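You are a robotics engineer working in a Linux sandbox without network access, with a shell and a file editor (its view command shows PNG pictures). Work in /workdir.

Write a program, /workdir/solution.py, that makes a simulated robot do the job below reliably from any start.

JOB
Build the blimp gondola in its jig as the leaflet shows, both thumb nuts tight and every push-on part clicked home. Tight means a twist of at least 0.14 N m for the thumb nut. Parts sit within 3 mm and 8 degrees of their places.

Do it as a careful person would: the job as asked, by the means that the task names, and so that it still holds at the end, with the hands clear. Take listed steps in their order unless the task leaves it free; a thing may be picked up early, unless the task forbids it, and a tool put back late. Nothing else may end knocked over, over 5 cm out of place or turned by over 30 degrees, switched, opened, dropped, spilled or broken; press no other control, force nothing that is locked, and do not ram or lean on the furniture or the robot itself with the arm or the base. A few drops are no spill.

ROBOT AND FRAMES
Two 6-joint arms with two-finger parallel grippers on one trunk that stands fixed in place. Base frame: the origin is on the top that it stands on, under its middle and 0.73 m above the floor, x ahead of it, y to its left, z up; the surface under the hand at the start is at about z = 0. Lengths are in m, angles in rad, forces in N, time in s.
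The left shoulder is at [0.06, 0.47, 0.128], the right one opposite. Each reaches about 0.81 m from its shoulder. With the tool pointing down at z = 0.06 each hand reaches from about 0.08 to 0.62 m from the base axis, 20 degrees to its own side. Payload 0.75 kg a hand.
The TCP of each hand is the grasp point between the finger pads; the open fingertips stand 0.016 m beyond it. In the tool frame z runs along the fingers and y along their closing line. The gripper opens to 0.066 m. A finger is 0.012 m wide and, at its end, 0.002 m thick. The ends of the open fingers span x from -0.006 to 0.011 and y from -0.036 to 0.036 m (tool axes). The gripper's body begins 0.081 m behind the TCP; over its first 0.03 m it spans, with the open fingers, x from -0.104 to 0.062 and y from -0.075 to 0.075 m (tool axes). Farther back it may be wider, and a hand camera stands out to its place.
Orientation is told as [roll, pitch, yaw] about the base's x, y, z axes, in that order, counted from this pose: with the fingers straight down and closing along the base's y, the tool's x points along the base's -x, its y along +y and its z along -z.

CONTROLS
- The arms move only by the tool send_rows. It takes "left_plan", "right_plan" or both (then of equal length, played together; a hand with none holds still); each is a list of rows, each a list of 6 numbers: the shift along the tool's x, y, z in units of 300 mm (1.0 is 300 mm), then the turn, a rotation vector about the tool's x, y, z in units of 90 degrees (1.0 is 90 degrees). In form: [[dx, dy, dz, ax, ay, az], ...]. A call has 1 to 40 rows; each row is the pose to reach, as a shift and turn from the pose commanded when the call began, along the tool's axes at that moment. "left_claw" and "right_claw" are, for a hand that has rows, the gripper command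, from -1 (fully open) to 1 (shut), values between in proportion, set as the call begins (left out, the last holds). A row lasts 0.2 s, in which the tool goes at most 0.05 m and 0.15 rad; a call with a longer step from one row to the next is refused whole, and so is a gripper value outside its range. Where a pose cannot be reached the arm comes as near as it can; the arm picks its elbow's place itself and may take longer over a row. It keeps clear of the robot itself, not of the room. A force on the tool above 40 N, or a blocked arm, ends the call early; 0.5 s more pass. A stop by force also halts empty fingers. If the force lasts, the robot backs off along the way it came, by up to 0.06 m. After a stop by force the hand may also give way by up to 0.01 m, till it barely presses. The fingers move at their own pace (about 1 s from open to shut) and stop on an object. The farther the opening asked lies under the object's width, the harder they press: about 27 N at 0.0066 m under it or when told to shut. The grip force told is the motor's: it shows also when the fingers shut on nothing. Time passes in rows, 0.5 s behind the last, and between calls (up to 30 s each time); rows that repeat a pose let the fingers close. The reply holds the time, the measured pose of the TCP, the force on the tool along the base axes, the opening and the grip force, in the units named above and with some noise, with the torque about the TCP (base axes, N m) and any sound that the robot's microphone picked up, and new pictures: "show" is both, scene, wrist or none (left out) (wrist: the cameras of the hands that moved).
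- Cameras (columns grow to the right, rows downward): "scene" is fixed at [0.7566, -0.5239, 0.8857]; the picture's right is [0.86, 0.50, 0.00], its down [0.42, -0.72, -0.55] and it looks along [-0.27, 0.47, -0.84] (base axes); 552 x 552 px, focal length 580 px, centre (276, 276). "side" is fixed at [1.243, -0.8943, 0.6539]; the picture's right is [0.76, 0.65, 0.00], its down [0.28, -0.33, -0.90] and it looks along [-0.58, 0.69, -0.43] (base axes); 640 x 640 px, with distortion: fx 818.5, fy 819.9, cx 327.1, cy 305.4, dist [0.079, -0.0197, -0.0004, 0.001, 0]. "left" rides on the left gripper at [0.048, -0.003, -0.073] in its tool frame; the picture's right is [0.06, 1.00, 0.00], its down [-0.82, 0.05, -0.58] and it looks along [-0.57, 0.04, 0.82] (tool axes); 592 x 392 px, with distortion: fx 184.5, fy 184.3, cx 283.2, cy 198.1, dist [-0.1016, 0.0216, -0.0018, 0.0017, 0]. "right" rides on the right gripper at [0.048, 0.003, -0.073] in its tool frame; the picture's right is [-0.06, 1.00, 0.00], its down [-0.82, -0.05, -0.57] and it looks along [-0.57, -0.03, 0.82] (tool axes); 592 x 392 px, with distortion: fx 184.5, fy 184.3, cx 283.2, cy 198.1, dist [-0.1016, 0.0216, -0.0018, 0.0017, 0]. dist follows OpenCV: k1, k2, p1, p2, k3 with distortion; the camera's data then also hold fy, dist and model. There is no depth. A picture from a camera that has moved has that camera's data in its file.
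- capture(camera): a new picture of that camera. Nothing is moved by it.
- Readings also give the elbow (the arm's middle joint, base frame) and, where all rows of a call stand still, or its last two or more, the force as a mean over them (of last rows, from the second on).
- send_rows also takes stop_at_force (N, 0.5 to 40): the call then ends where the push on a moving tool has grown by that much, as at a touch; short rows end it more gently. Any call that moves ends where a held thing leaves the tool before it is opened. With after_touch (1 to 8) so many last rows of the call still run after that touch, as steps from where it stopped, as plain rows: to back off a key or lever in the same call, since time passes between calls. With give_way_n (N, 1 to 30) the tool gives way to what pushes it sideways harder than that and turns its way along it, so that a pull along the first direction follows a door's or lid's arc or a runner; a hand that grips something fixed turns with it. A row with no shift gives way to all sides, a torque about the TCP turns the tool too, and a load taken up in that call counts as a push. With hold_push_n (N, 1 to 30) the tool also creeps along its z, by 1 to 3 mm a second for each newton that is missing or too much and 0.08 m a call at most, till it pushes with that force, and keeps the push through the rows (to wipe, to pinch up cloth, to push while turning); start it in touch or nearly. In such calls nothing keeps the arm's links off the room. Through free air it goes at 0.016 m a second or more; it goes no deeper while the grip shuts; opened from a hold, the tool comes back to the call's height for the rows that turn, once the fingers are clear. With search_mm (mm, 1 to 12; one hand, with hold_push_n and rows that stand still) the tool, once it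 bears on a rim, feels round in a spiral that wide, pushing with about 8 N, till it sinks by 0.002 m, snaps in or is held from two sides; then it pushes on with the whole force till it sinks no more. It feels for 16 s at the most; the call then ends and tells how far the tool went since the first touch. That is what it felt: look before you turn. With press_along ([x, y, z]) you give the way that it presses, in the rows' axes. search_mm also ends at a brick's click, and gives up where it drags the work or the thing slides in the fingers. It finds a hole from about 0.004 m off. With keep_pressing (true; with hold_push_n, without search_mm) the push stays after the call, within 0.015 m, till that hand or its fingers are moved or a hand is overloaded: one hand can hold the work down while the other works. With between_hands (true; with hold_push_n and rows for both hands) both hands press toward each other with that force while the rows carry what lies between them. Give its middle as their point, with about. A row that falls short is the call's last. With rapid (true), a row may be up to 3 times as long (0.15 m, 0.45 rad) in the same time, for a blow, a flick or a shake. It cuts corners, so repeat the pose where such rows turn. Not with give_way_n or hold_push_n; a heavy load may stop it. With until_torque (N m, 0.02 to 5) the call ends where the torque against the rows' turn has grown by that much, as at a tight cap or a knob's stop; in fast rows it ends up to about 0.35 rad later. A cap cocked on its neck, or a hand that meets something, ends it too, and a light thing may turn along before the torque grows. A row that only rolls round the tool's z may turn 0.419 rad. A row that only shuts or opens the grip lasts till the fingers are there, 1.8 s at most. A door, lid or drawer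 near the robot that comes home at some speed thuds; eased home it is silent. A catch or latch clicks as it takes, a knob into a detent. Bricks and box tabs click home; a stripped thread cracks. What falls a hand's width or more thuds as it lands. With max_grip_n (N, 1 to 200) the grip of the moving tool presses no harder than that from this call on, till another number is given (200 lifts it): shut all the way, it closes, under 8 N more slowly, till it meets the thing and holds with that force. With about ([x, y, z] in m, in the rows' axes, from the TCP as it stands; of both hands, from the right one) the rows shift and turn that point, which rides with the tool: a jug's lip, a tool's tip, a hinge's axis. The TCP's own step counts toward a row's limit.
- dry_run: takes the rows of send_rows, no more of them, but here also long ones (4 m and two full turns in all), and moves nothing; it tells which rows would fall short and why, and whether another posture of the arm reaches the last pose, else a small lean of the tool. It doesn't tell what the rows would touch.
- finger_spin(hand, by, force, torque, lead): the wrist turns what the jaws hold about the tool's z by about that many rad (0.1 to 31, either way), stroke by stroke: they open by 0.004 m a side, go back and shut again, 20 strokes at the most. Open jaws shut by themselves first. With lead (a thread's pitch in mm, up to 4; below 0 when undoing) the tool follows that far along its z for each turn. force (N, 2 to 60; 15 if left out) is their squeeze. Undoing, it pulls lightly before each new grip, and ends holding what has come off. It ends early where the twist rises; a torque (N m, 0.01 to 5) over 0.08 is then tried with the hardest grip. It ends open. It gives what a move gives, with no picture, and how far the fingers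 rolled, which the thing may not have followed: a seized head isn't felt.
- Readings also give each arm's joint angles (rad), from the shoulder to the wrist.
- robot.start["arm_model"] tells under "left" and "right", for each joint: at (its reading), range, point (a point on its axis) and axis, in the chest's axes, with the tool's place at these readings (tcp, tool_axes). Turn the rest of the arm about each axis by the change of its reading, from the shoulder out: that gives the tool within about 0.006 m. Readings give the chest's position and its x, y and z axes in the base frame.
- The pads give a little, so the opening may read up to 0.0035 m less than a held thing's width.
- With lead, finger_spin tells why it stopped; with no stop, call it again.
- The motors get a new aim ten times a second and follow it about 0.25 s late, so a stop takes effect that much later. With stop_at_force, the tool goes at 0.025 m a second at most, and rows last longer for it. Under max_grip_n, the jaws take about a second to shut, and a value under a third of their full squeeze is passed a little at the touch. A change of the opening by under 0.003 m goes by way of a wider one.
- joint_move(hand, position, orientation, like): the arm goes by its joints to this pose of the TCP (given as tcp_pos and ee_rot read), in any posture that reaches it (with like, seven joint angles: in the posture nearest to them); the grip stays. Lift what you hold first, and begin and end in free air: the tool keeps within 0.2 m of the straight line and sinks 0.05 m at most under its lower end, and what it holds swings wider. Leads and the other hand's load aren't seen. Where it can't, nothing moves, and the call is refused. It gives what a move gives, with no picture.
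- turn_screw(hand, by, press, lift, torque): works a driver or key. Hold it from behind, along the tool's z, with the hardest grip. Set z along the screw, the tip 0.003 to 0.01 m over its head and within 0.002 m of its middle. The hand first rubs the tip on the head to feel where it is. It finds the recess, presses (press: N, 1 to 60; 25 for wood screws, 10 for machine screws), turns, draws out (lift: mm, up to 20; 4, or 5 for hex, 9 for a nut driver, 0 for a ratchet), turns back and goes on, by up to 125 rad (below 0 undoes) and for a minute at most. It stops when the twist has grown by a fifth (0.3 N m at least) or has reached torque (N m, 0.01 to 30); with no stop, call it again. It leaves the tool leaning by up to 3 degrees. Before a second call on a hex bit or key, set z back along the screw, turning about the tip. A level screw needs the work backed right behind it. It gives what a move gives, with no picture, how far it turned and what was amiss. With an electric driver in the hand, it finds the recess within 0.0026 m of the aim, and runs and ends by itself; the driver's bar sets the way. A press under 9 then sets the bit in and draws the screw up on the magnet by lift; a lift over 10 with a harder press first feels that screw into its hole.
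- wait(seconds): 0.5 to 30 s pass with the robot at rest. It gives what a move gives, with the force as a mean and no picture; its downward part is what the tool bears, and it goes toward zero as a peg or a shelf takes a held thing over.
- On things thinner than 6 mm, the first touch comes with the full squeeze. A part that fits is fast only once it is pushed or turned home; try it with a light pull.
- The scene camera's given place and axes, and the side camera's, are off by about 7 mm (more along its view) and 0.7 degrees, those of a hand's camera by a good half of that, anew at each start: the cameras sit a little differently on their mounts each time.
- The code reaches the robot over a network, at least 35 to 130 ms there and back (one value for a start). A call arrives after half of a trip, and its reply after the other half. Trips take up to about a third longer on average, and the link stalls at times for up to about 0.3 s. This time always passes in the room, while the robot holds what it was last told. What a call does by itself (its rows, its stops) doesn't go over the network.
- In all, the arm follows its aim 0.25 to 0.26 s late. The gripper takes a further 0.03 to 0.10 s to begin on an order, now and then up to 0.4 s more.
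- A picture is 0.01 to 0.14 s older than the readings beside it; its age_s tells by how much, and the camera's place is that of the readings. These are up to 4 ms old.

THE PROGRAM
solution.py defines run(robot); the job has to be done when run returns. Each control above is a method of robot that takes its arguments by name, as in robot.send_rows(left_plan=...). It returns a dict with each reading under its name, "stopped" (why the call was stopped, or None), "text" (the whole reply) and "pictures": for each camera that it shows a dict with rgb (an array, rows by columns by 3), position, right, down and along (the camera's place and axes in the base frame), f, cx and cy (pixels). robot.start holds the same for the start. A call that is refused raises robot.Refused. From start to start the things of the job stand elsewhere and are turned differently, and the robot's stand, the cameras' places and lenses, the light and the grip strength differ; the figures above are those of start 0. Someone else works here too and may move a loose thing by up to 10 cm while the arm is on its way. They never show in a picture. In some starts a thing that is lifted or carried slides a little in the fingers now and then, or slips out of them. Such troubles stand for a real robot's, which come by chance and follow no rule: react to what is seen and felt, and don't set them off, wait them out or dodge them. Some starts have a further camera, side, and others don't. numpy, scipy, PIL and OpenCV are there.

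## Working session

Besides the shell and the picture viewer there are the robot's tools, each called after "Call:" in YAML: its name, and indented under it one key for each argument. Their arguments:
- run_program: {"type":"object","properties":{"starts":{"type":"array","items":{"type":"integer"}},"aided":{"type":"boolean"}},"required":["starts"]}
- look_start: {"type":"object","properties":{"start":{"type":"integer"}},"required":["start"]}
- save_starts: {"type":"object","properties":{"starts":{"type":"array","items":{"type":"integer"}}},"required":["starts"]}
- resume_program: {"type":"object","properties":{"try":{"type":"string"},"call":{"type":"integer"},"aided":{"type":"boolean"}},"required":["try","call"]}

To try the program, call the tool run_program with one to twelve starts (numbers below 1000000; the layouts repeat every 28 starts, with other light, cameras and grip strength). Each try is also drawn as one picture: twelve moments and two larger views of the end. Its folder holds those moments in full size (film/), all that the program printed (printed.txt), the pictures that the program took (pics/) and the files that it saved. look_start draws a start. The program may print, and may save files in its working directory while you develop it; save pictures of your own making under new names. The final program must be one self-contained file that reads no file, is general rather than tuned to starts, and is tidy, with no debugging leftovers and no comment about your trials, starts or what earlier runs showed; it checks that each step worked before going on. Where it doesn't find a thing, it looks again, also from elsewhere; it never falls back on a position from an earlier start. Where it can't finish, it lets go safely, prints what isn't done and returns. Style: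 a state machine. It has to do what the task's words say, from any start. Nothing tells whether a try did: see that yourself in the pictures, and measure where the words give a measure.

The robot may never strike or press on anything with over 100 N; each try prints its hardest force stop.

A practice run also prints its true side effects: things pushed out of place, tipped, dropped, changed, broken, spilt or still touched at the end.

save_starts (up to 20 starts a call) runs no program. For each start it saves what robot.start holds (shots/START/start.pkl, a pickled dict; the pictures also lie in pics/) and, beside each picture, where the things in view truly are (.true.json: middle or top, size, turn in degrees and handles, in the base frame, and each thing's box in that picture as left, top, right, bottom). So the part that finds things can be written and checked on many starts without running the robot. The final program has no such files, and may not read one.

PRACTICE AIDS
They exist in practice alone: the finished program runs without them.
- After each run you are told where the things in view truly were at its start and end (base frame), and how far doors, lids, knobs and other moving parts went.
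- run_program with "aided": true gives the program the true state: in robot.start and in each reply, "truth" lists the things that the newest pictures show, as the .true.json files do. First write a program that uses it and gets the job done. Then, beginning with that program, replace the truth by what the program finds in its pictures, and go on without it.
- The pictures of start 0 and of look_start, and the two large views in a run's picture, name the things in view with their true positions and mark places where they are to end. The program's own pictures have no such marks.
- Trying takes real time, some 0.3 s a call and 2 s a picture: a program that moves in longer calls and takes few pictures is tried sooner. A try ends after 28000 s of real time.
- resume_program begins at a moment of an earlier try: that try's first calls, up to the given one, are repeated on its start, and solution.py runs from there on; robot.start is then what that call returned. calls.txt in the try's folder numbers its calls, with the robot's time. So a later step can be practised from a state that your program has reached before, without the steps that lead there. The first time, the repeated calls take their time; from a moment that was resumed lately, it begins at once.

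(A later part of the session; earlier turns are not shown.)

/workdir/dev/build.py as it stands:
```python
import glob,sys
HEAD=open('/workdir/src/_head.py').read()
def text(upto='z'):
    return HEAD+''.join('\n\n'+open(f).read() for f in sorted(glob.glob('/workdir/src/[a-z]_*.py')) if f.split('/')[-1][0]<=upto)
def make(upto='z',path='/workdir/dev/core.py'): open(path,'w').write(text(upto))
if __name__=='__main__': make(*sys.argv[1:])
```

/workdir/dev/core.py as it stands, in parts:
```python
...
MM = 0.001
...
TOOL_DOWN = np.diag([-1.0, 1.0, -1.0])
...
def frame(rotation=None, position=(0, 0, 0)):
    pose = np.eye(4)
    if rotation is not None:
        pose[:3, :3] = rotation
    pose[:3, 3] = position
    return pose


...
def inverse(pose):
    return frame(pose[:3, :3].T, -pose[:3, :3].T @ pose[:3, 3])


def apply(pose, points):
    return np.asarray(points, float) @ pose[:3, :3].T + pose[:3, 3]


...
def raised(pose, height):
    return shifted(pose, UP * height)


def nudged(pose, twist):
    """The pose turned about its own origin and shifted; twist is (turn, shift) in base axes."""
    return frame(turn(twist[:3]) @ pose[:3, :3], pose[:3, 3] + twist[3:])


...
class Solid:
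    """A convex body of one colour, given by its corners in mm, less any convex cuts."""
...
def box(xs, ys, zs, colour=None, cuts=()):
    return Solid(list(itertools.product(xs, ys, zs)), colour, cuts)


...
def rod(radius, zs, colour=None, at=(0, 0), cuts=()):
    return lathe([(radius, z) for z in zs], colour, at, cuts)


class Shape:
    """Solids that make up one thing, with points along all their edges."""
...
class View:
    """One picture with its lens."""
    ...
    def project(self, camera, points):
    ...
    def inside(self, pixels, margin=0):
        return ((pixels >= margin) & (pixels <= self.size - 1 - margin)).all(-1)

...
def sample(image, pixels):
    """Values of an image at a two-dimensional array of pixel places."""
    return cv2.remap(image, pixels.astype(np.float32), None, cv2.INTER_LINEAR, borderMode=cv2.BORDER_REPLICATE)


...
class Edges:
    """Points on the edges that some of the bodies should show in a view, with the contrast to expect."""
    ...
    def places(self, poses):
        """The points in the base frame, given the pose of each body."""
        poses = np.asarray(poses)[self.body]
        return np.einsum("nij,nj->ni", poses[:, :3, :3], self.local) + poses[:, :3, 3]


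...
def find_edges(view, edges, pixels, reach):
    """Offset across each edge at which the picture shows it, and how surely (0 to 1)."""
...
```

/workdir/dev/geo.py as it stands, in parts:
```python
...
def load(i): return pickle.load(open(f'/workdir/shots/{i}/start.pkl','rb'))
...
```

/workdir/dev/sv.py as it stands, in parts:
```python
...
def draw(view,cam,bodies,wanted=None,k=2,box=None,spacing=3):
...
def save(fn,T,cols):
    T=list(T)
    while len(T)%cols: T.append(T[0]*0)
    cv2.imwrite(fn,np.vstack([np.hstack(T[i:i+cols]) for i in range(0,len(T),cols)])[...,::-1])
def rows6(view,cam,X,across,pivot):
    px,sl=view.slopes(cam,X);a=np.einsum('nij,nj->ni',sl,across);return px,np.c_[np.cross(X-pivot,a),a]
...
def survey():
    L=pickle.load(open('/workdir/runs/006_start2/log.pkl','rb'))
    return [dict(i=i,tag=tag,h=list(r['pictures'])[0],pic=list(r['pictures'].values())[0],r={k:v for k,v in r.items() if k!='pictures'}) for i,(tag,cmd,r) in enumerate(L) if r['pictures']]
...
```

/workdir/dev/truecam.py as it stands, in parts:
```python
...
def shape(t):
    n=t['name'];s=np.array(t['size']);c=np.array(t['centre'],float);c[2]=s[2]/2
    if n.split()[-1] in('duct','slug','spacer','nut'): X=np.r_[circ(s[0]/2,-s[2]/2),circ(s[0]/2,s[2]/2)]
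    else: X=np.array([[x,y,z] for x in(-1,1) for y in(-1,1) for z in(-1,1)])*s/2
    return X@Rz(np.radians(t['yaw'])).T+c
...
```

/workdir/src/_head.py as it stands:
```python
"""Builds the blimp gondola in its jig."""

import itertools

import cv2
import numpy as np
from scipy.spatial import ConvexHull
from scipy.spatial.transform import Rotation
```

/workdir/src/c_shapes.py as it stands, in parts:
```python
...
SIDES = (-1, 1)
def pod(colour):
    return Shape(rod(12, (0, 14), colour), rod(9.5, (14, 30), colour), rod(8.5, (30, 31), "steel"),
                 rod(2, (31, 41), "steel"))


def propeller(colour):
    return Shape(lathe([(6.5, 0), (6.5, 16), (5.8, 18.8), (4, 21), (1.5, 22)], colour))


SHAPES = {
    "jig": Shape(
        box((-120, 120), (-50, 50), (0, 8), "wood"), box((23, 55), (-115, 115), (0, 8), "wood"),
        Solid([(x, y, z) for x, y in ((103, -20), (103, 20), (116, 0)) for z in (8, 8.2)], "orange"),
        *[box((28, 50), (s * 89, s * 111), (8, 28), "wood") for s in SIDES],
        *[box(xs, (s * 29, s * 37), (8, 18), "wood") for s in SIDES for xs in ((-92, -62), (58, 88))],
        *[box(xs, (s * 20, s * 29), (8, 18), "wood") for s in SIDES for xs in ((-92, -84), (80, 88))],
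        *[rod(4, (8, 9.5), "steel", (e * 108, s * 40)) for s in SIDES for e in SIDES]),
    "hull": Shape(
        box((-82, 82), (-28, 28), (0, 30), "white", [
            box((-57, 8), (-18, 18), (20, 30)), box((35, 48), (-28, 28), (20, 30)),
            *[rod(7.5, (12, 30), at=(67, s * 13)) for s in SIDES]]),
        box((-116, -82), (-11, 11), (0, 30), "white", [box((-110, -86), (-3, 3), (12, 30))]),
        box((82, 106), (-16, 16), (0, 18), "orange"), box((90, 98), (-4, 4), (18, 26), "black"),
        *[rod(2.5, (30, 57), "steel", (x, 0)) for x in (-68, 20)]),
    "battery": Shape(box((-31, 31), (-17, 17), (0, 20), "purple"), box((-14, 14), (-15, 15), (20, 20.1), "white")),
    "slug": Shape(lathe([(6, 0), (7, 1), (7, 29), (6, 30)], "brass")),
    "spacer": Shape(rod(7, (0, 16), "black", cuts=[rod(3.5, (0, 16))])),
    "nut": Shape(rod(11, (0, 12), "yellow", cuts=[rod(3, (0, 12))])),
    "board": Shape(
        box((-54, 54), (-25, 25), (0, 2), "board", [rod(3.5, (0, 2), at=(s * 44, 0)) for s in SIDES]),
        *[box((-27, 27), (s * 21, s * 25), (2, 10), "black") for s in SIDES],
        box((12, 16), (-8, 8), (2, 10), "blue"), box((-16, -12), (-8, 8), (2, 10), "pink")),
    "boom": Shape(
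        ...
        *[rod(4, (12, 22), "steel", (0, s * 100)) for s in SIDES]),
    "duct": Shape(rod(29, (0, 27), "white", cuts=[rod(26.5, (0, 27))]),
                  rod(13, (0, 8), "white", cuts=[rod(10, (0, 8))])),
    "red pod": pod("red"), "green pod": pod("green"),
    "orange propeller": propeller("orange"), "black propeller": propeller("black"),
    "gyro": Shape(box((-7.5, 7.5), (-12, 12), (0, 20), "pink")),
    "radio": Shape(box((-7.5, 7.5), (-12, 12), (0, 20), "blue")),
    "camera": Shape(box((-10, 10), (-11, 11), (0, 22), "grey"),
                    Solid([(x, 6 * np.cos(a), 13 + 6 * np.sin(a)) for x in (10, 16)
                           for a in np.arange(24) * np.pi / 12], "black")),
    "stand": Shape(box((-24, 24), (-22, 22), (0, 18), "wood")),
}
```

```bash
cd /workdir; cat >> src/c_shapes.py <<'E'


def finger(side):
    """A finger in the tool's axes, with its tip's inner face at y = 0."""
    def slab(*levels):
        return [(x, side * y, z) for z, xs, ys in levels for x in xs for y in ys]

    return Shape(Solid(slab((16, (-3, 7), (0, 1.5)), (-30, (-23, 22), (4.5, 22))), "finger"),
                 Solid(slab((-24, (-21, 22), (4, 19)), (-32, (-26, 29), (4.5, 25)), (-44, (-29, 30), (5.5, 28)),
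                            (-66, (-21, 24), (7, 28))), "unknown"))


FINGERS = [finger(side) for side in SIDES]
E
cd dev; python3 build.py; cat >> sv.py <<'E'
def toolpose(r,h): return frame(Rotation.from_euler('xyz',r[h+'_ee_rot']).as_matrix()@TOOL_DOWN,r[h+'_tcp_pos'])
def fingers(d,cam,v,off=(0,0,0)):
    h=d['h']
    if h=='scene': return []
    T=cam@inverse(v.told)@toolpose(d['r'],h);w=d['r'][h+'_grip_width']/2
    return [(F,T@frame(None,np.array([0,s*w,0])+off)) for F,s in zip(FINGERS,SIDES)]
E
cat > ba.py <<'E'
from sv import *
import core,sys,scipy.sparse as sp
O,C=pickle.load(open('ba.pkl','rb'));V=survey()
if len(sys.argv)>2: core.GAMMA=float(sys.argv[2])
if len(sys.argv)>3: core.PIXEL_SHIFT=float(sys.argv[3])
try: O=[o for o in O if o[0] in SHAPES]
except: pass
# plane parameters
names=sorted(set(n for n,P in O));par=[];SJ={}
for n in names:
    sh=SHAPES[n];rows=[];cols=[];vals=[];k0=0;D=np.zeros((len(sh.points),2,3));I=np.zeros((len(sh.points),2),int)
    for si,s in enumerate(sh.solids):
        for ci,b in enumerate([s]+s.cuts):
            rnd=len(b.normals)>20;ids={}
            ax=np.argmax(np.abs(b.normals).max(0)>0.9999) if False else (0 if n=='camera' else 2)
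            for e in b.edges:
                N=np.array([e[6:9],e[9:12]]);D[k0]=np.linalg.pinv(N,rcond=1e-3).T
                for j in(0,1):
                    nn=N[j]
                    if rnd and abs(nn[ax])<0.999: key=('r',round(nn[ax],1));val=np.linalg.norm(np.delete(e[:3]-b.centre,ax))
                    else: key=tuple(np.round(nn,2)+0.);val=nn@e[:3]
                    if key not in ids: ids[key]=len(par);par.append((n,si,ci,key,val,s.colour))
                    I[k0,j]=ids[key]
                k0+=1
    SJ[n]=(I,D)
NP=len(par);NO=len(O);dp=np.zeros(NP);N=NP+3*NO+6*len(V)
ref=np.array([P for n,P in O]);views=[View(d['pic']) for d in V]
for it,reach in enumerate(eval(sys.argv[1])):
    Js=[];offs=[];qs=[]
    for k,(d,v) in enumerate(zip(V,views)):
        cam=C[d['i']];B=[(SHAPES[n],P) for n,P in O];e=Edges(v,cam,B+fingers(d,cam,v),range(NO))
        I=np.array([SJ[O[b][0]][0][m] for b,m in zip(e.body,e.number)]);D=np.array([SJ[O[b][0]][1][m] for b,m in zip(e.body,e.number)])
        e.local=e.local+np.einsum('nj,nji->ni',dp[I],D);Ps=np.array([P for n,P in O]);X=e.places(Ps)
        px,G=rows6(v,cam,X,e.across,cam[:3,3]);a=G[:,3:];off,q=find_edges(v,e,px,reach)
        al=np.einsum('ni,nij->nj',a,Ps[e.body,:3,:3]);gp=np.einsum('nji,ni->nj',D,al)
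        go=np.c_[a[:,:2],np.cross(X-Ps[e.body,:3,3],a)[:,2]]
        col=np.c_[I,NP+3*e.body[:,None]+np.arange(3),np.tile(NP+3*NO+6*k+np.arange(6),(len(e),1))]
        Js.append(sp.csr_matrix((np.c_[gp,go,-G].ravel(),(np.repeat(np.arange(len(e)),11),col.ravel())),shape=(len(e),N)));offs.append(off);qs.append(q*(np.linalg.norm(X-cam[:3,3],axis=1)<0.25)*.8+.2*q)
    J=sp.vstack(Js).tocsr();off=np.concatenate(offs);q=np.concatenate(qs)
    pri=np.r_[np.full(NP,1/.0005**2),np.tile([1/.002**2,1/.002**2,1/.1**2],NO),np.tile([1/.05**2]*3+[1/.005**2]*3,len(V))]
    for j,p in enumerate(par):
        if p[3]==(0,0,-1) and abs(p[4])<1e-6 and p[2]==0: pri[j]=1/.00002**2
    mu=np.zeros(N);mu[:NP]=-dp
    for j,(n,P) in enumerate(O):
        if j<16 and n in('slug','spacer','nut','duct','red pod','green pod','battery'):
            pri[NP+3*j:NP+3*j+2]=1/.00003**2;mu[NP+3*j:NP+3*j+2]=np.round(ref[j][:2,3],3)-P[:2,3]
    x=np.zeros(N)
    for sc in(reach/2,reach/3,.6,.5):
        r=off-J@x;w=q/(1+(r/sc)**2)**2;H=(J.T@sp.diags(w)@J).toarray();x=np.linalg.solve(H+np.diag(pri),J.T@(w*off)+pri*mu)
    dp+=x[:NP]
    for j in range(NO): a=x[NP+3*j:NP+3*j+3];O[j][1]=nudged(O[j][1],np.array([0,0,a[2],a[0],a[1],0]))
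    for k,d in enumerate(V): C[d['i']]=nudged(C[d['i']],x[NP+3*NO+6*k:NP+3*NO+6*k+6])
    print('it',it,len(w),round(w.mean(),4),np.sqrt((w*r*r).sum()/w.sum()))
pickle.dump((O,C),open('ba.pkl','wb'))
if len(sys.argv)>4: sys.exit()
last=None
for j,(n,si,ci,key,val,col) in enumerate(par):
    if H[j,j]<1/.0003**2: continue
    if (n,si,ci)!=last: print('\n' if last and last[0]!=n else '|',n if not last or last[0]!=n else '',f'{si}.{ci}',end=' ');last=(n,si,ci)
    if key[0]=='r': nm='r' if key[1]==0 else f'r{key[1]}';sg=1
    elif np.abs(key).max()>.999: a=np.argmax(np.abs(key));nm='xyz'[a];sg=key[a]
    else: nm=str([float(k) for k in key]);sg=1
    print(f'{nm}{sg*val*1000:.3g}>{sg*(val+dp[j])*1000:.1f}',end=' ')
E
time python3 ba.py "(5,4,3,3,2)"
```

```text
it 0 62153 0.2153 0.2228386091552525
it 1 62118 0.2281 0.21422714679220858
it 2 62062 0.2318 0.21097913955612962
it 3 62135 0.2345 0.20930645653925747
it 4 62129 0.2368 0.20573750119920375
| battery 0.0 z-0>0.0 x-31>-30.6 y17>17.2 y-17>-16.8 x31>30.8 z20>19.7 |  1.0 z20>20.1 x-14>-13.5 y15>15.0 y-15>-14.6 x14>13.7 z20.1>19.9 
 black propeller 0.0 r6.47>6.9 z-0>-0.0 r0.26.47>6.8 r0.65.78>5.6 
 board 0.0 z-0>0.0 x-54>-53.7 y25>24.9 y-25>-24.8 x54>54.0 z2>1.8 |  0.1 r3.48>3.6 |  0.2 r3.48>3.4 |  1.0 z2>2.4 y-25>-24.8 y-21>-20.0 z10>8.8 |  2.0 z2>2.3 x-27>-26.1 y25>24.8 y21>20.2 x27>26.3 z10>9.0 |  3.0 x12>12.0 y8>7.8 y-8>-7.9 x16>15.8 z10>9.9 |  4.0 z2>2.3 x-16>-15.9 y8>7.8 y-8>-8.0 x-12>-12.2 z10>10.0 
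 boom 0.0 z-0>0.0 x-6>-5.7 y88>87.9 y-88>-87.9 x6>6.3 z12>10.7 |  1.0 z-0>0.0 x-9>-8.6 y-34>-34.1 y-29>-29.0 x9>8.7 z14>13.4 |  2.0 x-9>-8.5 y34>34.1 y29>28.7 x9>8.6 z14>13.5 |  3.0 z-0>0.0 x-12>-11.7 y112>111.5 y88>88.1 x12>11.7 z12>11.2 |  4.0 z-0>0.0 x-12>-11.3 y-88>-88.3 y-112>-111.7 x12>11.6 z12>11.4 |  5.0 r3.98>3.7 z12>11.7 z22>21.5 |  6.0 r3.98>3.9 z22>21.1 
 camera 0.0 z-0>-0.0 x-10>-9.9 y11>12.0 y-11>-11.8 x10>10.1 z22>24.8 |  1.0 r5.95>6.0 x16>15.9 
 duct 0.0 r29>29.1 z-0>-0.0 z27>26.9 |  0.1 r26.5>26.8 z-0>-0.2 z27>26.9 |  1.0 r13>13.1 z8>7.8 |  1.1 r9.96>9.3 z-0>-0.2 z8>7.9 
 green pod 0.0 r12>12.0 z-0>-0.0 |  1.0 r9.46>8.9 z30>30.3 |  2.0 r8.46>7.6 z31>31.5 |  3.0 r1.99>1.8 z41>40.4 
 gyro 0.0 z-0>-0.0 x-7.5>-7.8 y12>12.6 y-12>-12.6 x7.5>7.8 z20>21.2 
 hull 0.0 z-0>0.0 x-82>-79.8 y28>28.3 y-28>-28.3 x82>81.3 z30>29.8 |  0.1 z20>19.8 x-57>-55.3 y18>17.6 y-18>-17.4 x8>8.1 z30>29.8 |  0.2 z20>21.4 x35>34.8 y28>28.3 y-28>-28.2 x48>47.2 z30>29.5 |  0.3 r7.47>7.0 z30>29.7 |  0.4 r7.47>7.0 z30>29.6 |  1.0 z-0>-0.0 x-116>-115.7 y11>11.6 y-11>-11.8 |  2.0 z-0>0.0 x82>81.8 y16>15.1 y-16>-15.4 x106>106.3 z18>17.6 |  3.0 z18>18.2 x90>90.7 y4>3.8 y-4>-3.8 x98>98.6 z26>26.1 |  4.0 r2.49>2.7 |  5.0 r2.49>2.1 z30>30.1 z57>56.6 
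 jig 0.0 z-0>0.0 x-120>-120.3 y50>49.7 y-50>-49.5 x120>119.0 z8>7.4 |  1.0 z-0>0.0 x23>23.8 y115>115.5 y-115>-115.5 x55>55.3 z8>7.1 |  2.0 z8>7.9 [0.84, -0.54, 0.0]97.3>98.7 x103>103.8 [0.84, 0.54, 0.0]97.3>98.7 z8.2>8.1 |  3.0 z8>7.9 x28>28.8 y-111>-111.1 y-89>-89.3 x50>50.3 z28>29.2 |  4.0 z8>8.0 x28>28.7 y111>110.7 y89>89.0 x50>50.1 z28>29.3 |  5.0 y-29>-29.0 z18>17.8 |  6.0 z8>7.8 x58>58.3 y-37>-37.9 y-29>-29.0 x88>87.8 z18>17.2 |  7.0 y37>37.5 y29>28.9 z18>17.6 |  8.0 z8>8.0 x58>58.1 y37>37.6 y29>28.7 x88>87.7 z18>17.4 |  10.0 x80>80.4 y-20>-20.0 x88>87.8 z18>17.4 |  12.0 x80>80.4 y29>28.4 y20>19.8 x88>87.7 z18>17.4 |  13.0 r3.98>3.9 |  14.0 r3.98>3.8 z8>7.5 z9.5>8.9 |  15.0 r3.98>4.0 z9.5>9.4 |  16.0 r3.98>3.7 z8>7.6 z9.5>8.9 
 nut 0.0 r11>10.9 z-0>0.0 z12>11.6 |  0.1 r2.99>3.0 z12>11.7 
 orange propeller 0.0 r6.47>7.0 z-0>-0.0 r0.26.47>6.9 r0.65.78>5.9 r0.93.98>3.7 
 radio 0.0 z-0>-0.0 x-7.5>-7.9 y12>12.8 y-12>-12.8 x7.5>7.9 z20>21.2 
 red pod 0.0 r12>12.0 z-0>-0.0 z14>13.3 |  1.0 r9.46>9.0 z30>30.4 |  2.0 r8.46>7.4 z31>31.4 |  3.0 r1.99>1.6 z31>31.4 z41>40.7 
 slug 0.0 r6.97>6.7 r0.76.97>6.9 r-0.76.97>6.7 z30>30.1 
 spacer 0.0 r6.97>6.9 z-0>0.0 z16>15.7 |  0.1 r3.48>3.1 z16>15.9 
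 stand 0.0 z-0>0.0 y-22>-22.2 x24>24.3 z18>17.9 
real	0m9.386s
user	0m9.022s
sys	0m0.507s
```

```bash
cd /workdir/dev; cat > ov.py <<'E'
from sv import *
import sys
O,C=pickle.load(open('ba.pkl','rb'));V={d['i']:d for d in survey()}
def ov(i,n,c,half,k=None,S=400):
    d=V[i];v=View(d['pic']);cam=C[i];P=[P for m,P in O if m==n][0]
    u=v.project(cam,apply(P,np.array(c)*MM))
    im=draw(v,cam,[(SHAPES[n],P) for n,P in O]+fingers(d,cam,v),k=S/(2*half),box=(*u,half),spacing=2.5)
    cv2.putText(im,str(i),(3,16),0,0.55,(255,255,0),1);return im
def ortho(n,z,xr,yr,res=.2,maxd=.2,plane='z',views=None):
    P=[P for m,P in O if m==n][0];U,W=np.meshgrid(np.arange(xr[0],xr[1],res),np.arange(yr[1],yr[0],-res))
    X=apply(P,np.dstack([U,W,U*0+z] if plane=='z' else [U,U*0+z,W])*MM);acc=0;ws=1e-9
    for i,d in V.items():
        if d['h']=='scene' or views and i not in views: continue
        v=View(d['pic']);cam=C[i];px=v.project(cam,X);D=X-cam[:3,3];dist=np.linalg.norm(D,axis=2)
        w=v.inside(px,3)*((px[...,1]<150)|(np.abs(px[...,0]-290)<55))*(np.abs(D@P[:3,2 if plane=='z' else 1])/dist)**2/dist**5*(D@cam[:3,2]>0.03)
        acc=acc+sample(v.rgb,px)*w[...,None];ws=ws+w
    im=(acc/ws[...,None]).astype(np.uint8)
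    for x in range(-130,130,10):
        if xr[0]<x<xr[1]: u=int((x-xr[0])/res);cv2.line(im,(u,0),(u,8),(255,0,255));cv2.putText(im,str(x),(u-10,20),0,.35,(255,0,255))
        if yr[0]<x<yr[1]: u=int((yr[1]-x)/res);cv2.line(im,(0,u),(8,u),(255,0,255));cv2.putText(im,str(x),(9,u+3),0,.35,(255,0,255))
    return im
E
python3 - <<'E'
from ov import *
T=[ov(13,'hull',(-85,0,30),70),ov(56,'hull',(-90,0,30),60),ov(5,'hull',(-10,0,30),90),ov(28,'hull',(60,0,30),70),
ov(54,'jig',(-85,0,10),80),ov(53,'jig',(80,0,10),80),ov(57,'jig',(40,90,15),50),ov(16,'board',(0,0,5),100),
ov(64,'boom',(0,70,10),70),ov(67,'red pod',(0,0,25),45),ov(65,'camera',(0,0,14),50),ov(44,'stand',(0,0,40),70)]
save('v/a.png',T,4)
E
```

```text
(no output)
```

View /workdir/dev/v/a.png

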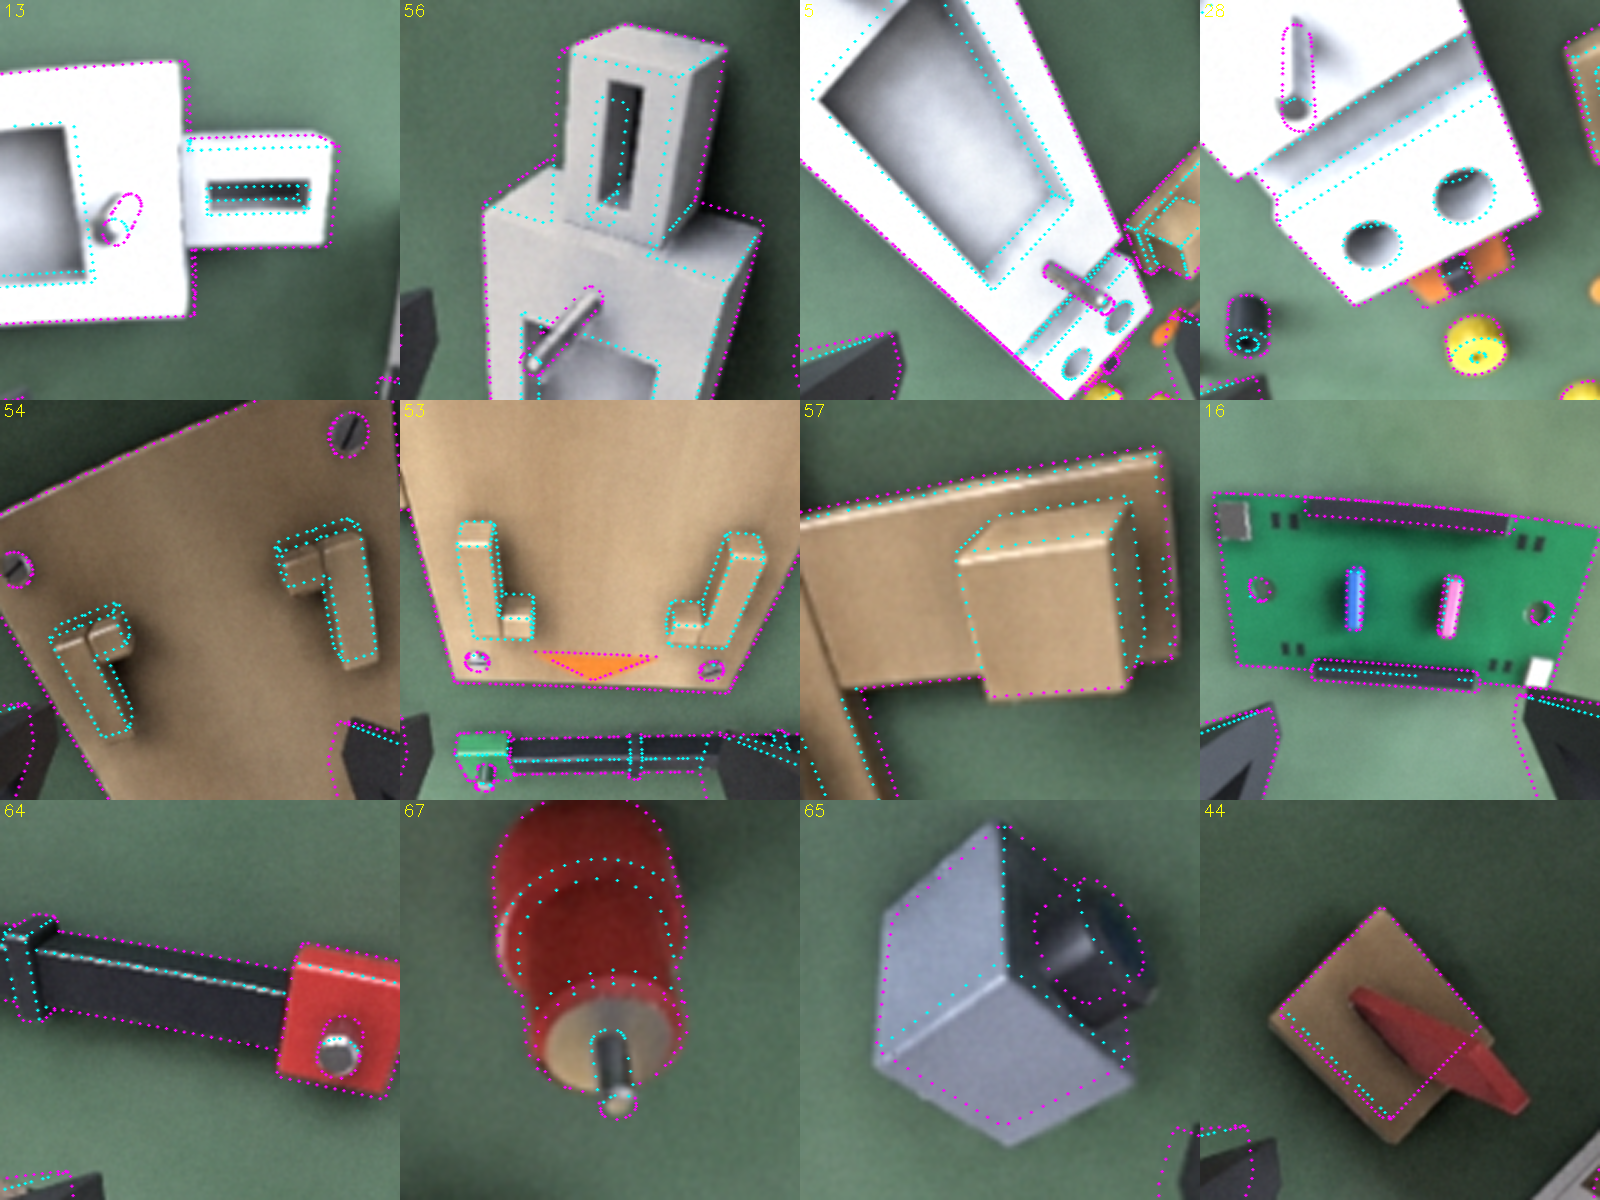

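```bash
cd /workdir; python3 - <<'E'
s=open('src/c_shapes.py').read()
a=s.index('    "hull": Shape(');b=s.index('    "battery"')
s=s[:a]+'''    "hull": Shape(
        box((-80, 80), (-28, 28), (0, 30), "white", [
            box((-55.8, 7.8), (-17.8, 17.8), (20, 30)), box((33.5, 46.5), (-28, 28), (21, 30)),
            *[rod(7.5, (12, 30), at=(66, s * 13)) for s in SIDES]]),
        box((-116, -80), (-11, 11), (0, 34), "white", [box((-110, -86), (-3, 3), (14, 34))]),
        box((80, 106), (-15, 15), (0, 18), "orange"), box((90, 98), (-4, 4), (18, 26), "black"),
        *[rod(2.5, (30, 57), "steel", (x, 0)) for x in (-66, 18)]),
'''+s[b:]
s=s.replace('(23, 55)','(24, 56)').replace('box((28, 50), (s * 89, s * 111), (8, 28)','box((29, 51), (s * 89, s * 111), (8, 29)')
s=s.replace('((-92, -62), (58, 88))','((-89, -59), (59, 89))').replace('((-92, -84), (80, 88))','((-89, -81), (81, 89))').replace('(103, -20), (103, 20), (116, 0)','(104, -22), (104, 22), (118, 0)')
s=s.replace('(s * 44, 0)','(s * 42, 0)').replace('box((-27, 27), (s * 21, s * 25), (2, 10)','box((-26, 26), (s * 20, s * 25), (2, 9)')
s=s.replace('rod(9.5, (14, 30), colour), rod(8.5, (30, 31), "steel")','rod(9, (14, 31), colour), rod(7.5, (31, 31.5), "steel")').replace('rod(2, (31, 41)','rod(2, (31.5, 41)')
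s=s.replace('[(6.5, 0), (6.5, 16), (5.8, 18.8), (4, 21), (1.5, 22)]','[(7, 0), (7, 15), (6.3, 18), (4.4, 20.5), (1.5, 22)]')
s=s.replace('box((-7.5, 7.5), (-12, 12), (0, 20)','box((-8, 8), (-13, 13), (0, 22)').replace('box((-10, 10), (-11, 11), (0, 22)','box((-10, 10), (-12, 12), (0, 26)').replace('13 + 6 * np.sin','17 + 6 * np.sin')
s=s.replace('rod(26.5, (0, 27))','rod(27, (0, 27))').replace('rod(10, (0, 8))','rod(9.4, (0, 8))').replace('rod(3.5, (0, 16))','rod(3.2, (0, 16))').replace('box((-24, 24), (-22, 22), (0, 18)','box((-26, 26), (-25, 25), (0, 18)')
open('src/c_shapes.py','w').write(s)
E
cd dev; python3 build.py; python3 ba.py "(5,4,3,3,2,2)" | grep -v '^it [0-4]' | grep -E 'it|hull|jig|camera|stand|gyro|radio|pod|board' ; python3 - <<'E'
from ov import *
a=ortho('hull',30,(-125,115),(-35,35),.15);b=ortho('board',2,(-60,60),(-35,35),.15);c=ortho('duct',8,(-35,35),(-35,35),.15);d=ortho('black propeller',5,(-25,25),(-35,35),.15)
r2=np.hstack([b,c,d])[:,:a.shape[1]];r2=np.pad(r2,((0,0),(0,a.shape[1]-r2.shape[1]),(0,0)))
T=[ov(i,'stand',(0,0,35),55) for i in(43,44,69,42)]
save('v/a.png',[np.vstack([a,r2,np.hstack(T)[:,:a.shape[1]]])],1)
E
```

```text
it 5 62741 0.2457 0.20241354490579752
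 board 0.0 z-0>-0.0 x-54>-53.8 y25>24.9 y-25>-24.8 x54>53.9 z2>1.7 |  0.1 r3.48>3.5 z-0>0.1 z2>1.9 |  0.2 r3.48>3.5 z2>1.9 |  1.0 z2>2.3 x-26>-25.7 y-25>-24.8 y-20>-19.9 x26>25.9 z9>8.5 |  2.0 z2>2.3 x-26>-25.6 y25>24.9 y20>20.1 x26>25.9 z9>8.6 |  3.0 x12>11.9 y8>7.8 y-8>-7.9 x16>15.7 z10>9.9 |  4.0 z2>2.3 x-16>-15.9 y8>7.8 y-8>-8.0 x-12>-12.2 z10>9.9 
 camera 0.0 z-0>0.0 x-10>-10.0 y12>11.7 y-12>-11.9 x10>9.9 z26>25.6 |  1.0 r5.95>6.7 x10>9.8 x16>16.3 
 green pod 0.0 r12>12.0 z-0>-0.0 |  1.0 r8.96>9.0 z31>30.7 |  2.0 r7.47>7.5 z31>31.5 z31.5>31.9 |  3.0 r1.99>1.9 z31.5>31.8 z41>40.4 
 gyro 0.0 z-0>-0.0 x-8>-7.8 y13>12.8 y-13>-12.8 x8>7.8 z22>21.8 
 hull 0.0 z-0>0.0 x-80>-80.3 y28>28.2 y-28>-28.4 x80>80.3 z30>29.8 |  0.1 z20>19.8 x-55.8>-55.6 y17.8>17.5 y-17.8>-17.4 x7.8>7.4 z30>29.7 |  0.2 z21>21.7 x33.5>33.8 y28>28.2 y-28>-28.1 x46.5>46.2 z30>29.6 |  0.3 r7.47>7.0 z30>29.7 |  0.4 r7.47>7.1 z30>29.7 |  1.0 z-0>-0.0 x-116>-116.2 y11>11.6 y-11>-11.8 |  2.0 z-0>-0.0 x80>80.5 y15>14.6 y-15>-14.9 x106>105.4 z18>17.5 |  3.0 z18>18.2 x90>90.3 y4>3.7 y-4>-3.8 x98>97.9 z26>26.2 |  4.0 r2.49>2.3 |  5.0 r2.49>2.2 z30>29.9 z57>56.4 
 jig 0.0 z-0>0.0 x-120>-120.0 y50>49.8 y-50>-49.5 x120>119.4 z8>7.4 |  1.0 z-0>0.0 x24>24.3 y115>115.5 y-115>-115.4 x56>55.7 z8>7.2 |  2.0 z8>7.9 [0.84, -0.54, 0.0]99.6>99.7 x104>104.2 [0.84, 0.54, 0.0]99.6>99.7 z8.2>8.0 |  3.0 z8>7.9 x29>29.4 y-111>-111.1 y-89>-89.2 x51>50.8 z29>29.3 |  4.0 z8>8.1 x29>29.3 y111>110.8 y89>89.0 x51>50.6 z29>29.5 |  5.0 x-89>-89.1 y-37>-37.3 y-29>-29.0 x-59>-58.9 z18>17.6 |  6.0 z8>7.8 x59>59.0 y-37>-37.9 y-29>-29.1 x89>88.6 z18>17.2 |  7.0 x-89>-89.0 y37>37.6 y29>28.7 x-59>-58.9 z18>17.5 |  8.0 z8>8.0 x59>58.7 y37>37.6 y29>28.7 x89>88.4 z18>17.5 |  9.0 x-89>-88.8 y-20>-20.1 x-81>-81.1 |  10.0 x81>81.1 y-20>-19.9 x89>88.5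 z18>17.4 |  12.0 x81>81.3 y20>19.9 |  13.0 r3.98>3.8 |  14.0 r3.98>3.9 z8>7.7 z9.5>9.0 |  15.0 r3.98>3.9 z9.5>9.3 |  16.0 r3.98>3.9 z8>7.7 z9.5>9.1 
 radio 0.0 z-0>0.0 x-8>-7.8 y13>12.8 y-13>-12.9 x8>7.8 z22>21.7 
 red pod 0.0 r12>12.0 z-0>-0.0 z14>13.4 |  1.0 r8.96>9.0 z31>30.7 |  2.0 r7.47>7.3 z31>31.5 z31.5>31.7 |  3.0 r1.99>1.9 z31.5>31.9 z41>40.4 
 stand 0.0 z-0>0.0 y25>24.7 y-25>-24.7 x26>25.9 z18>17.8 
```

View /workdir/dev/v/a.png

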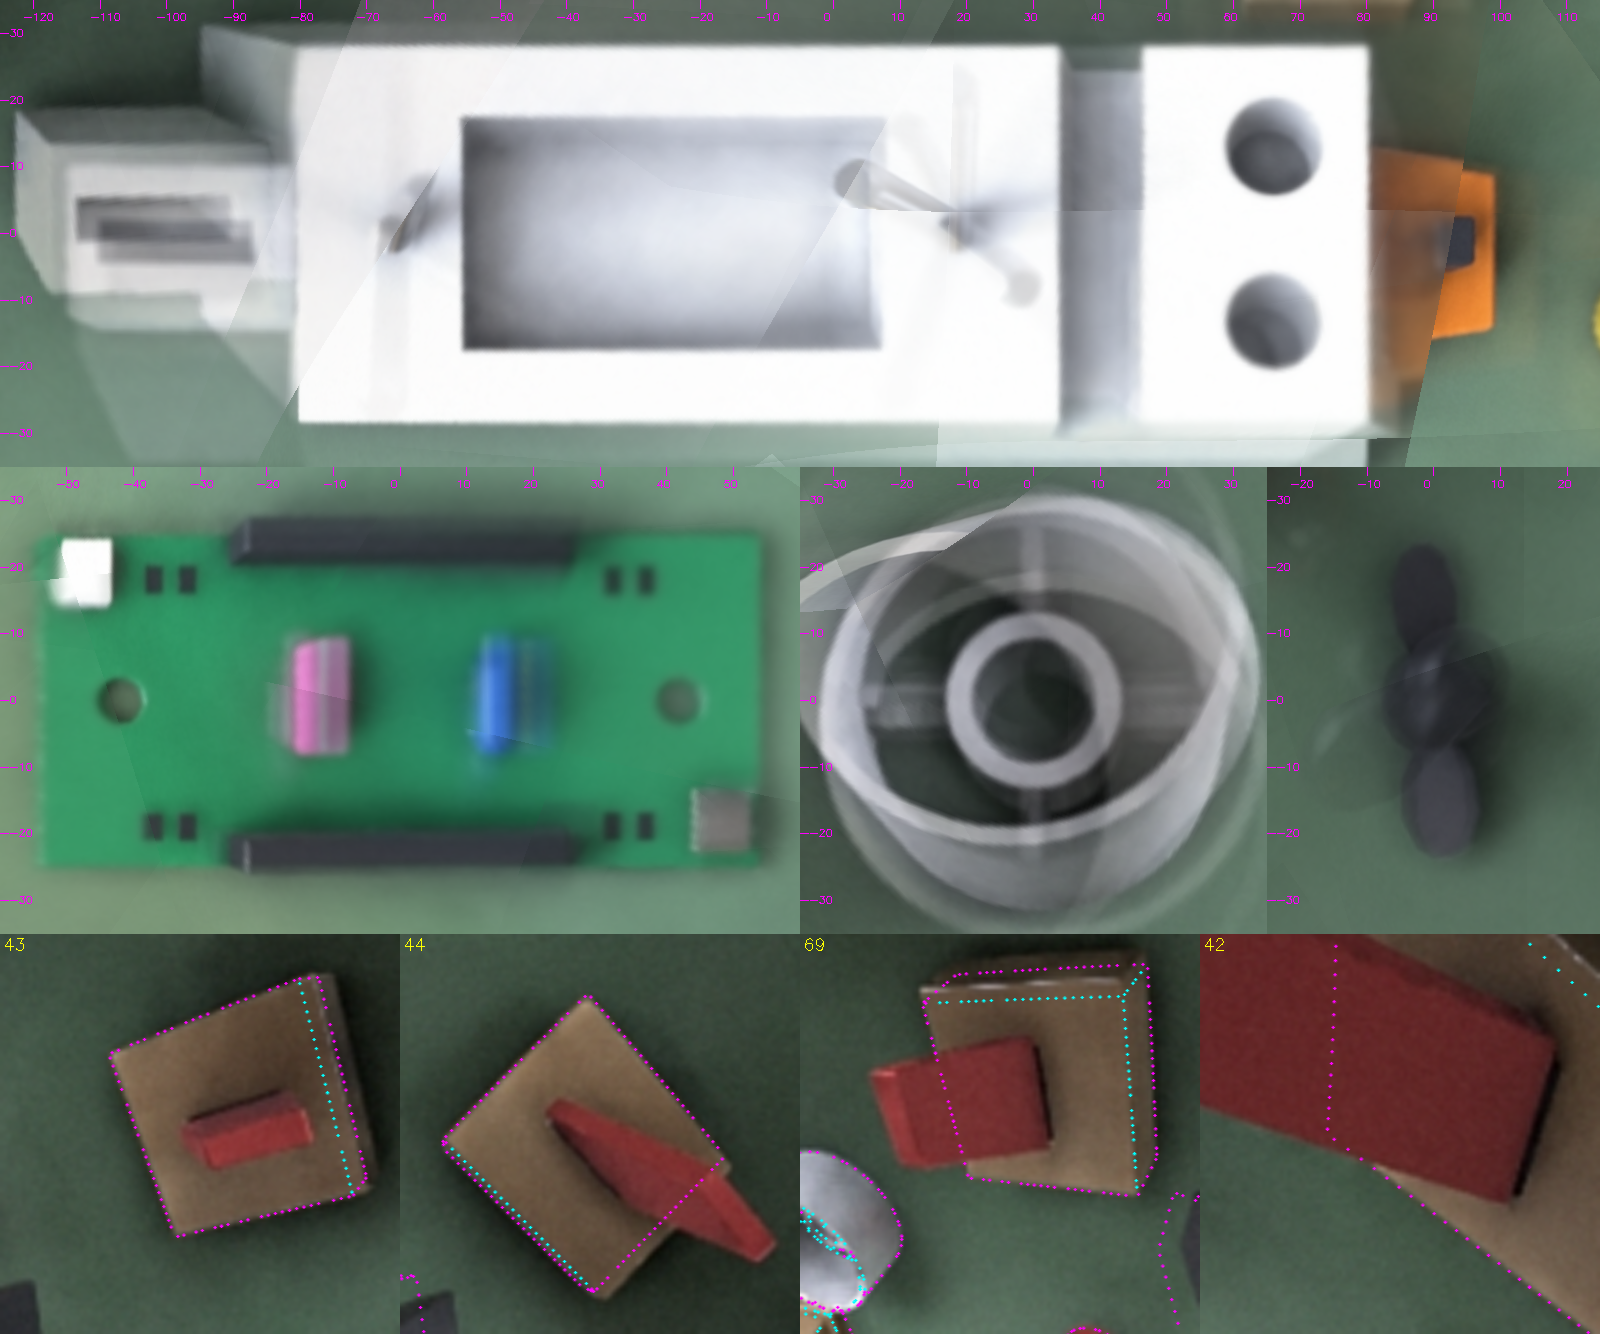

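```bash
cd /workdir/dev; sed -i 's/box((-26, 26), (-25, 25), (0, 18)/box((-28, 28), (-25, 25), (0, 18)/' ../src/c_shapes.py; python3 build.py;  python3 ba.py "(5,4,3,2)" | grep stand; python3 - <<'E'
from ov import *
T=[ortho('hull',z,(-122,-72),(-20,20),.125,views=[13,22,56,17,55]) for z in(34,36,38,40)]
r1=np.hstack(T)
P=[P for m,P in O if m=='stand'][0];print(P,[(i,apply(inverse(P),C[i][:3,3])*1000) for i in(42,43,44,45,69,70,36,67,46,68,40,75,74)])
T=[ortho('stand',z,(-40,40),(0,100),.2,plane='y',views=[i]) for i,z in((69,-3),(42,3),(70,3),(36,-3))]
save('v/a.png',[np.vstack([r1,np.hstack(T)])],1)
E
```

```text
 stand 0.0 z-0>0.0 x-28>-27.8 y25>24.7 y-25>-24.7 x28>27.8 z18>17.7 
[[ 1.   -0.06  0.    0.38]
 [ 0.06  1.    0.    0.3 ]
 [ 0.    0.    1.    0.  ]
 [ 0.    0.    0.    1.  ]] [(42, array([-79.53,  71.71, 119.11])), (43, array([-68.22, -13.08, 183.26])), (44, array([  9.78,  40.62, 192.76])), (45, array([  7.39, 116.54, 128.99])), (69, array([-79.23,  71.92, 153.82])), (70, array([-94.36, 163.68,  80.33])), (36, array([ 63.11,  -3.16, 112.78])), (67, array([104.53,  69.37, 102.76])), (46, array([ 94.98,  67.27, 115.15])), (68, array([ 49.21, 107.96, 105.81])), (40, array([  -2.99, -125.96,  120.74])), (75, array([ 87.01, -79.59, 137.71])), (74, array([129.58,  11.78, 117.4 ]))]
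```

View /workdir/dev/v/a.png

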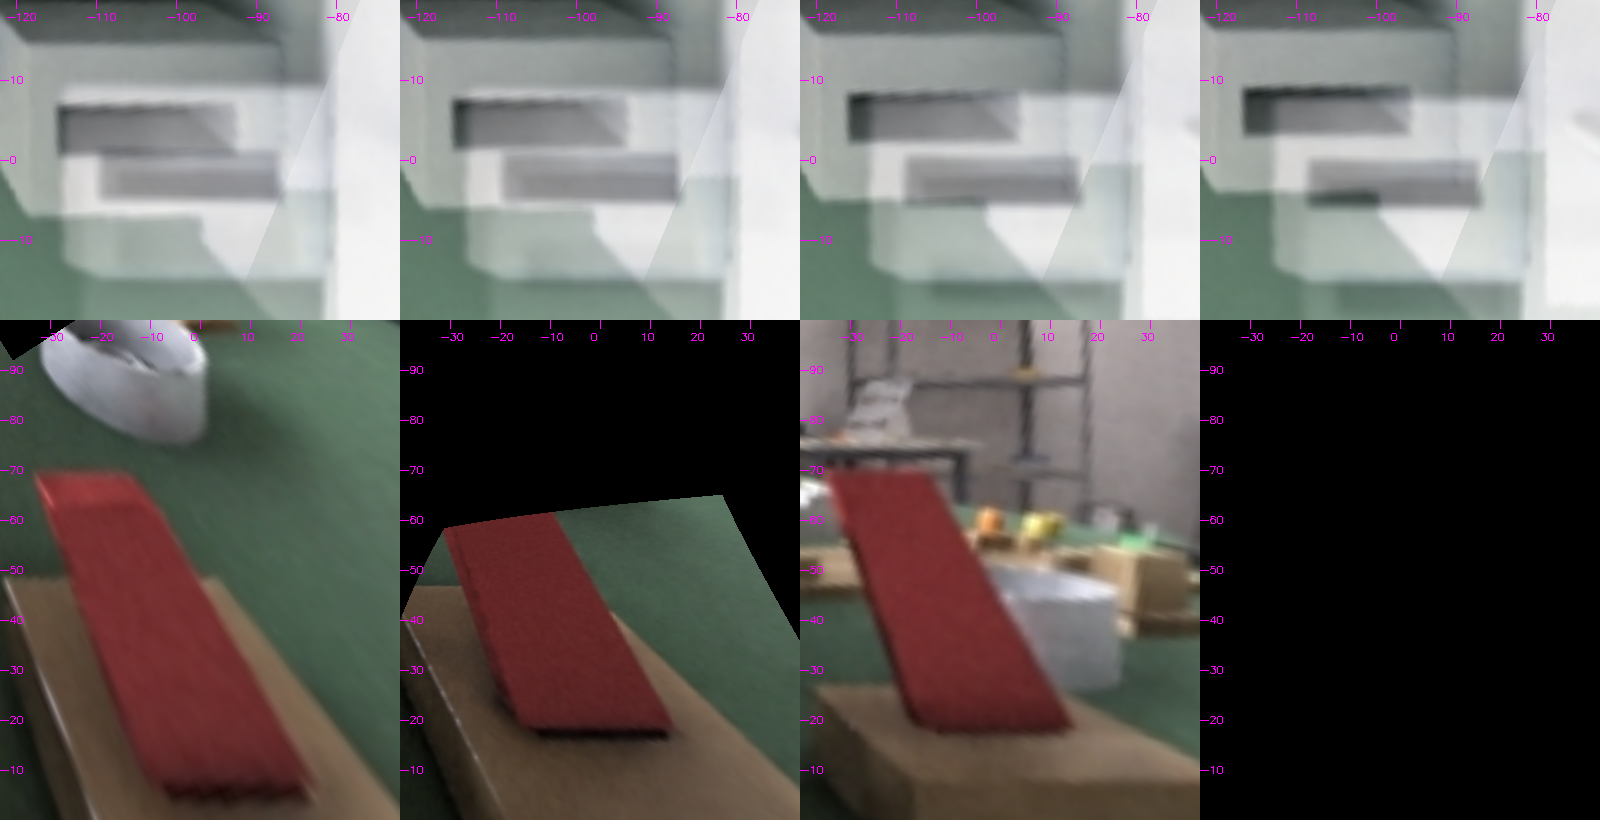

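```bash
cd /workdir; python3 - <<'E'
s=open('src/c_shapes.py').read()
s=s.replace('box((-116, -80), (-11, 11), (0, 34), "white", [box((-110, -86), (-3, 3), (14, 34))])','box((-116, -80), (-12, 12), (0, 24), "white", [box((-111, -88), (-3, 3), (10, 24))])')
s=s.replace('    "stand":','''    "fin": Shape(Solid([(x, y, z) for x, z in ((-14, 0), (14, 0), (-32, 50), (-14, 50)) for y in (-2.5, 2.5)], "red")),
    "stand":''')
s=s.replace('''box((-16, -12), (-8, 8), (2, 10), "pink")),''','''box((-16, -12), (-8, 8), (2, 10), "pink"),
        box((-52, -44), (14, 23), (2, 5), "white"), box((44, 52), (-23, -14), (2, 5), "steel"),
        *[box((e * x, e * (x + 2.5)), (s * 16, s * 20), (2, 2.6), "black")
          for x in (30.75, 35.75) for s in SIDES for e in SIDES]),''').replace('(s * 20, s * 25), (2, 9)','(s * 20, s * 25), (2, 9)')
s=s.replace('''(1.5, 22)], colour))''','''(1.5, 22)], colour),
                 *[Solid([(5.5 * np.sin(a) * 0.94 + d * 0.34 * s * hand, s * (14.5 + 9 * np.cos(a)), 5 - hand * s * 5.5 * np.sin(a) * 0.34 + d)
                          for a in np.arange(16) * np.pi / 8 for d in (-0.5, 0.5)], colour) for s in SIDES])''').replace('def propeller(colour)','def propeller(colour, hand)').replace('propeller("orange")','propeller("orange", 1)').replace('propeller("black")','propeller("black", -1)')
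s=s.replace('6 * np.cos(a), 17 + 6 * np.sin(a)','7 * np.cos(a), 17 + 7 * np.sin(a)').replace('(33.5, 46.5), (-28, 28), (21, 30)','(33.6, 46.4), (-28, 28), (22, 30)').replace('rod(7.5, (12, 30)','rod(7.3, (12, 30)').replace('(-55.8, 7.8), (-17.8, 17.8)','(-55.5, 7.5), (-17.5, 17.5)')
open('src/c_shapes.py','w').write(s)
import pickle,sys
sys.path.insert(0,'dev');from core import raised
O,C=pickle.load(open('dev/ba.pkl','rb'));O.append(['fin',raised([P for n,P in O if n=='stand'][0],.018)]);pickle.dump((O,C),open('dev/ba.pkl','wb'))
E
cd dev; python3 build.py;  python3 ba.py "(5,4,3,2)" | grep -E 'it 3|hull|fin|camera'; for g in 1.0 1.5 2.2; do for ps in 0.5 0; do cp ba.pkl ba.bak; echo $g $ps $(python3 ba.py "(2,2,2)" $g $ps q | tail -1); cp ba.bak ba.pkl; done; done; python3 - <<'E'
from ov import *
T=[ov(i,'orange propeller',(0,0,8),45) for i in(9,21,61,7)]+[ov(i,'black propeller',(0,0,8),45) for i in(58,72,36)]+[ov(65,'camera',(0,0,14),50)]
save('v/a.png',T,4)
E
```

```text
it 3 65710 0.2479 0.20481884319763505
 camera 0.0 z-0>0.0 x-10>-9.9 y12>11.7 y-12>-11.9 x10>9.9 z26>25.6 |  1.0 r6.94>6.9 x10>9.9 x16>16.1 
 fin 0.0 y-2.5>-2.7 z-0>0.0 [0.87, 0.0, 0.49]12.2>13.3 [-0.94, 0.0, -0.34]13.2>14.2 z50>51.2 y2.5>2.7 
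 hull 0.0 z-0>0.0 x-80>-80.3 y28>28.3 y-28>-28.3 x80>80.3 z30>29.9 |  0.1 z20>19.9 x-55.5>-55.6 y17.5>17.5 y-17.5>-17.4 x7.5>7.3 z30>29.8 |  0.2 z22>21.9 x33.6>33.8 y28>28.2 y-28>-28.1 x46.4>46.2 z30>29.6 |  0.3 r7.27>7.0 z30>29.7 |  0.4 r7.27>7.0 z30>29.7 |  1.0 z-0>0.0 x-116>-116.2 y12>11.9 y-12>-11.9 z24>23.7 |  1.1 y3>3.2 y-3>-3.4 z24>23.6 |  2.0 z-0>0.0 x80>80.5 y15>14.6 y-15>-14.8 x106>105.4 z18>17.6 |  3.0 z18>18.2 x90>90.4 y4>3.7 y-4>-3.7 x98>97.8 z26>26.2 |  4.0 r2.49>2.4 |  5.0 r2.49>2.2 z30>29.9 z57>56.4 
1.0 0.5 it 2 65763 0.2479 0.20389910822874285
1.0 0 it 2 65832 0.246 0.20592570947001665
1.5 0.5 it 2 65786 0.2476 0.20192940276023852
1.5 0 it 2 65847 0.2462 0.20305052640972202
2.2 0.5 it 2 65745 0.2395 0.20657759035248704
2.2 0 it 2 65906 0.2386 0.20773811085749033
```

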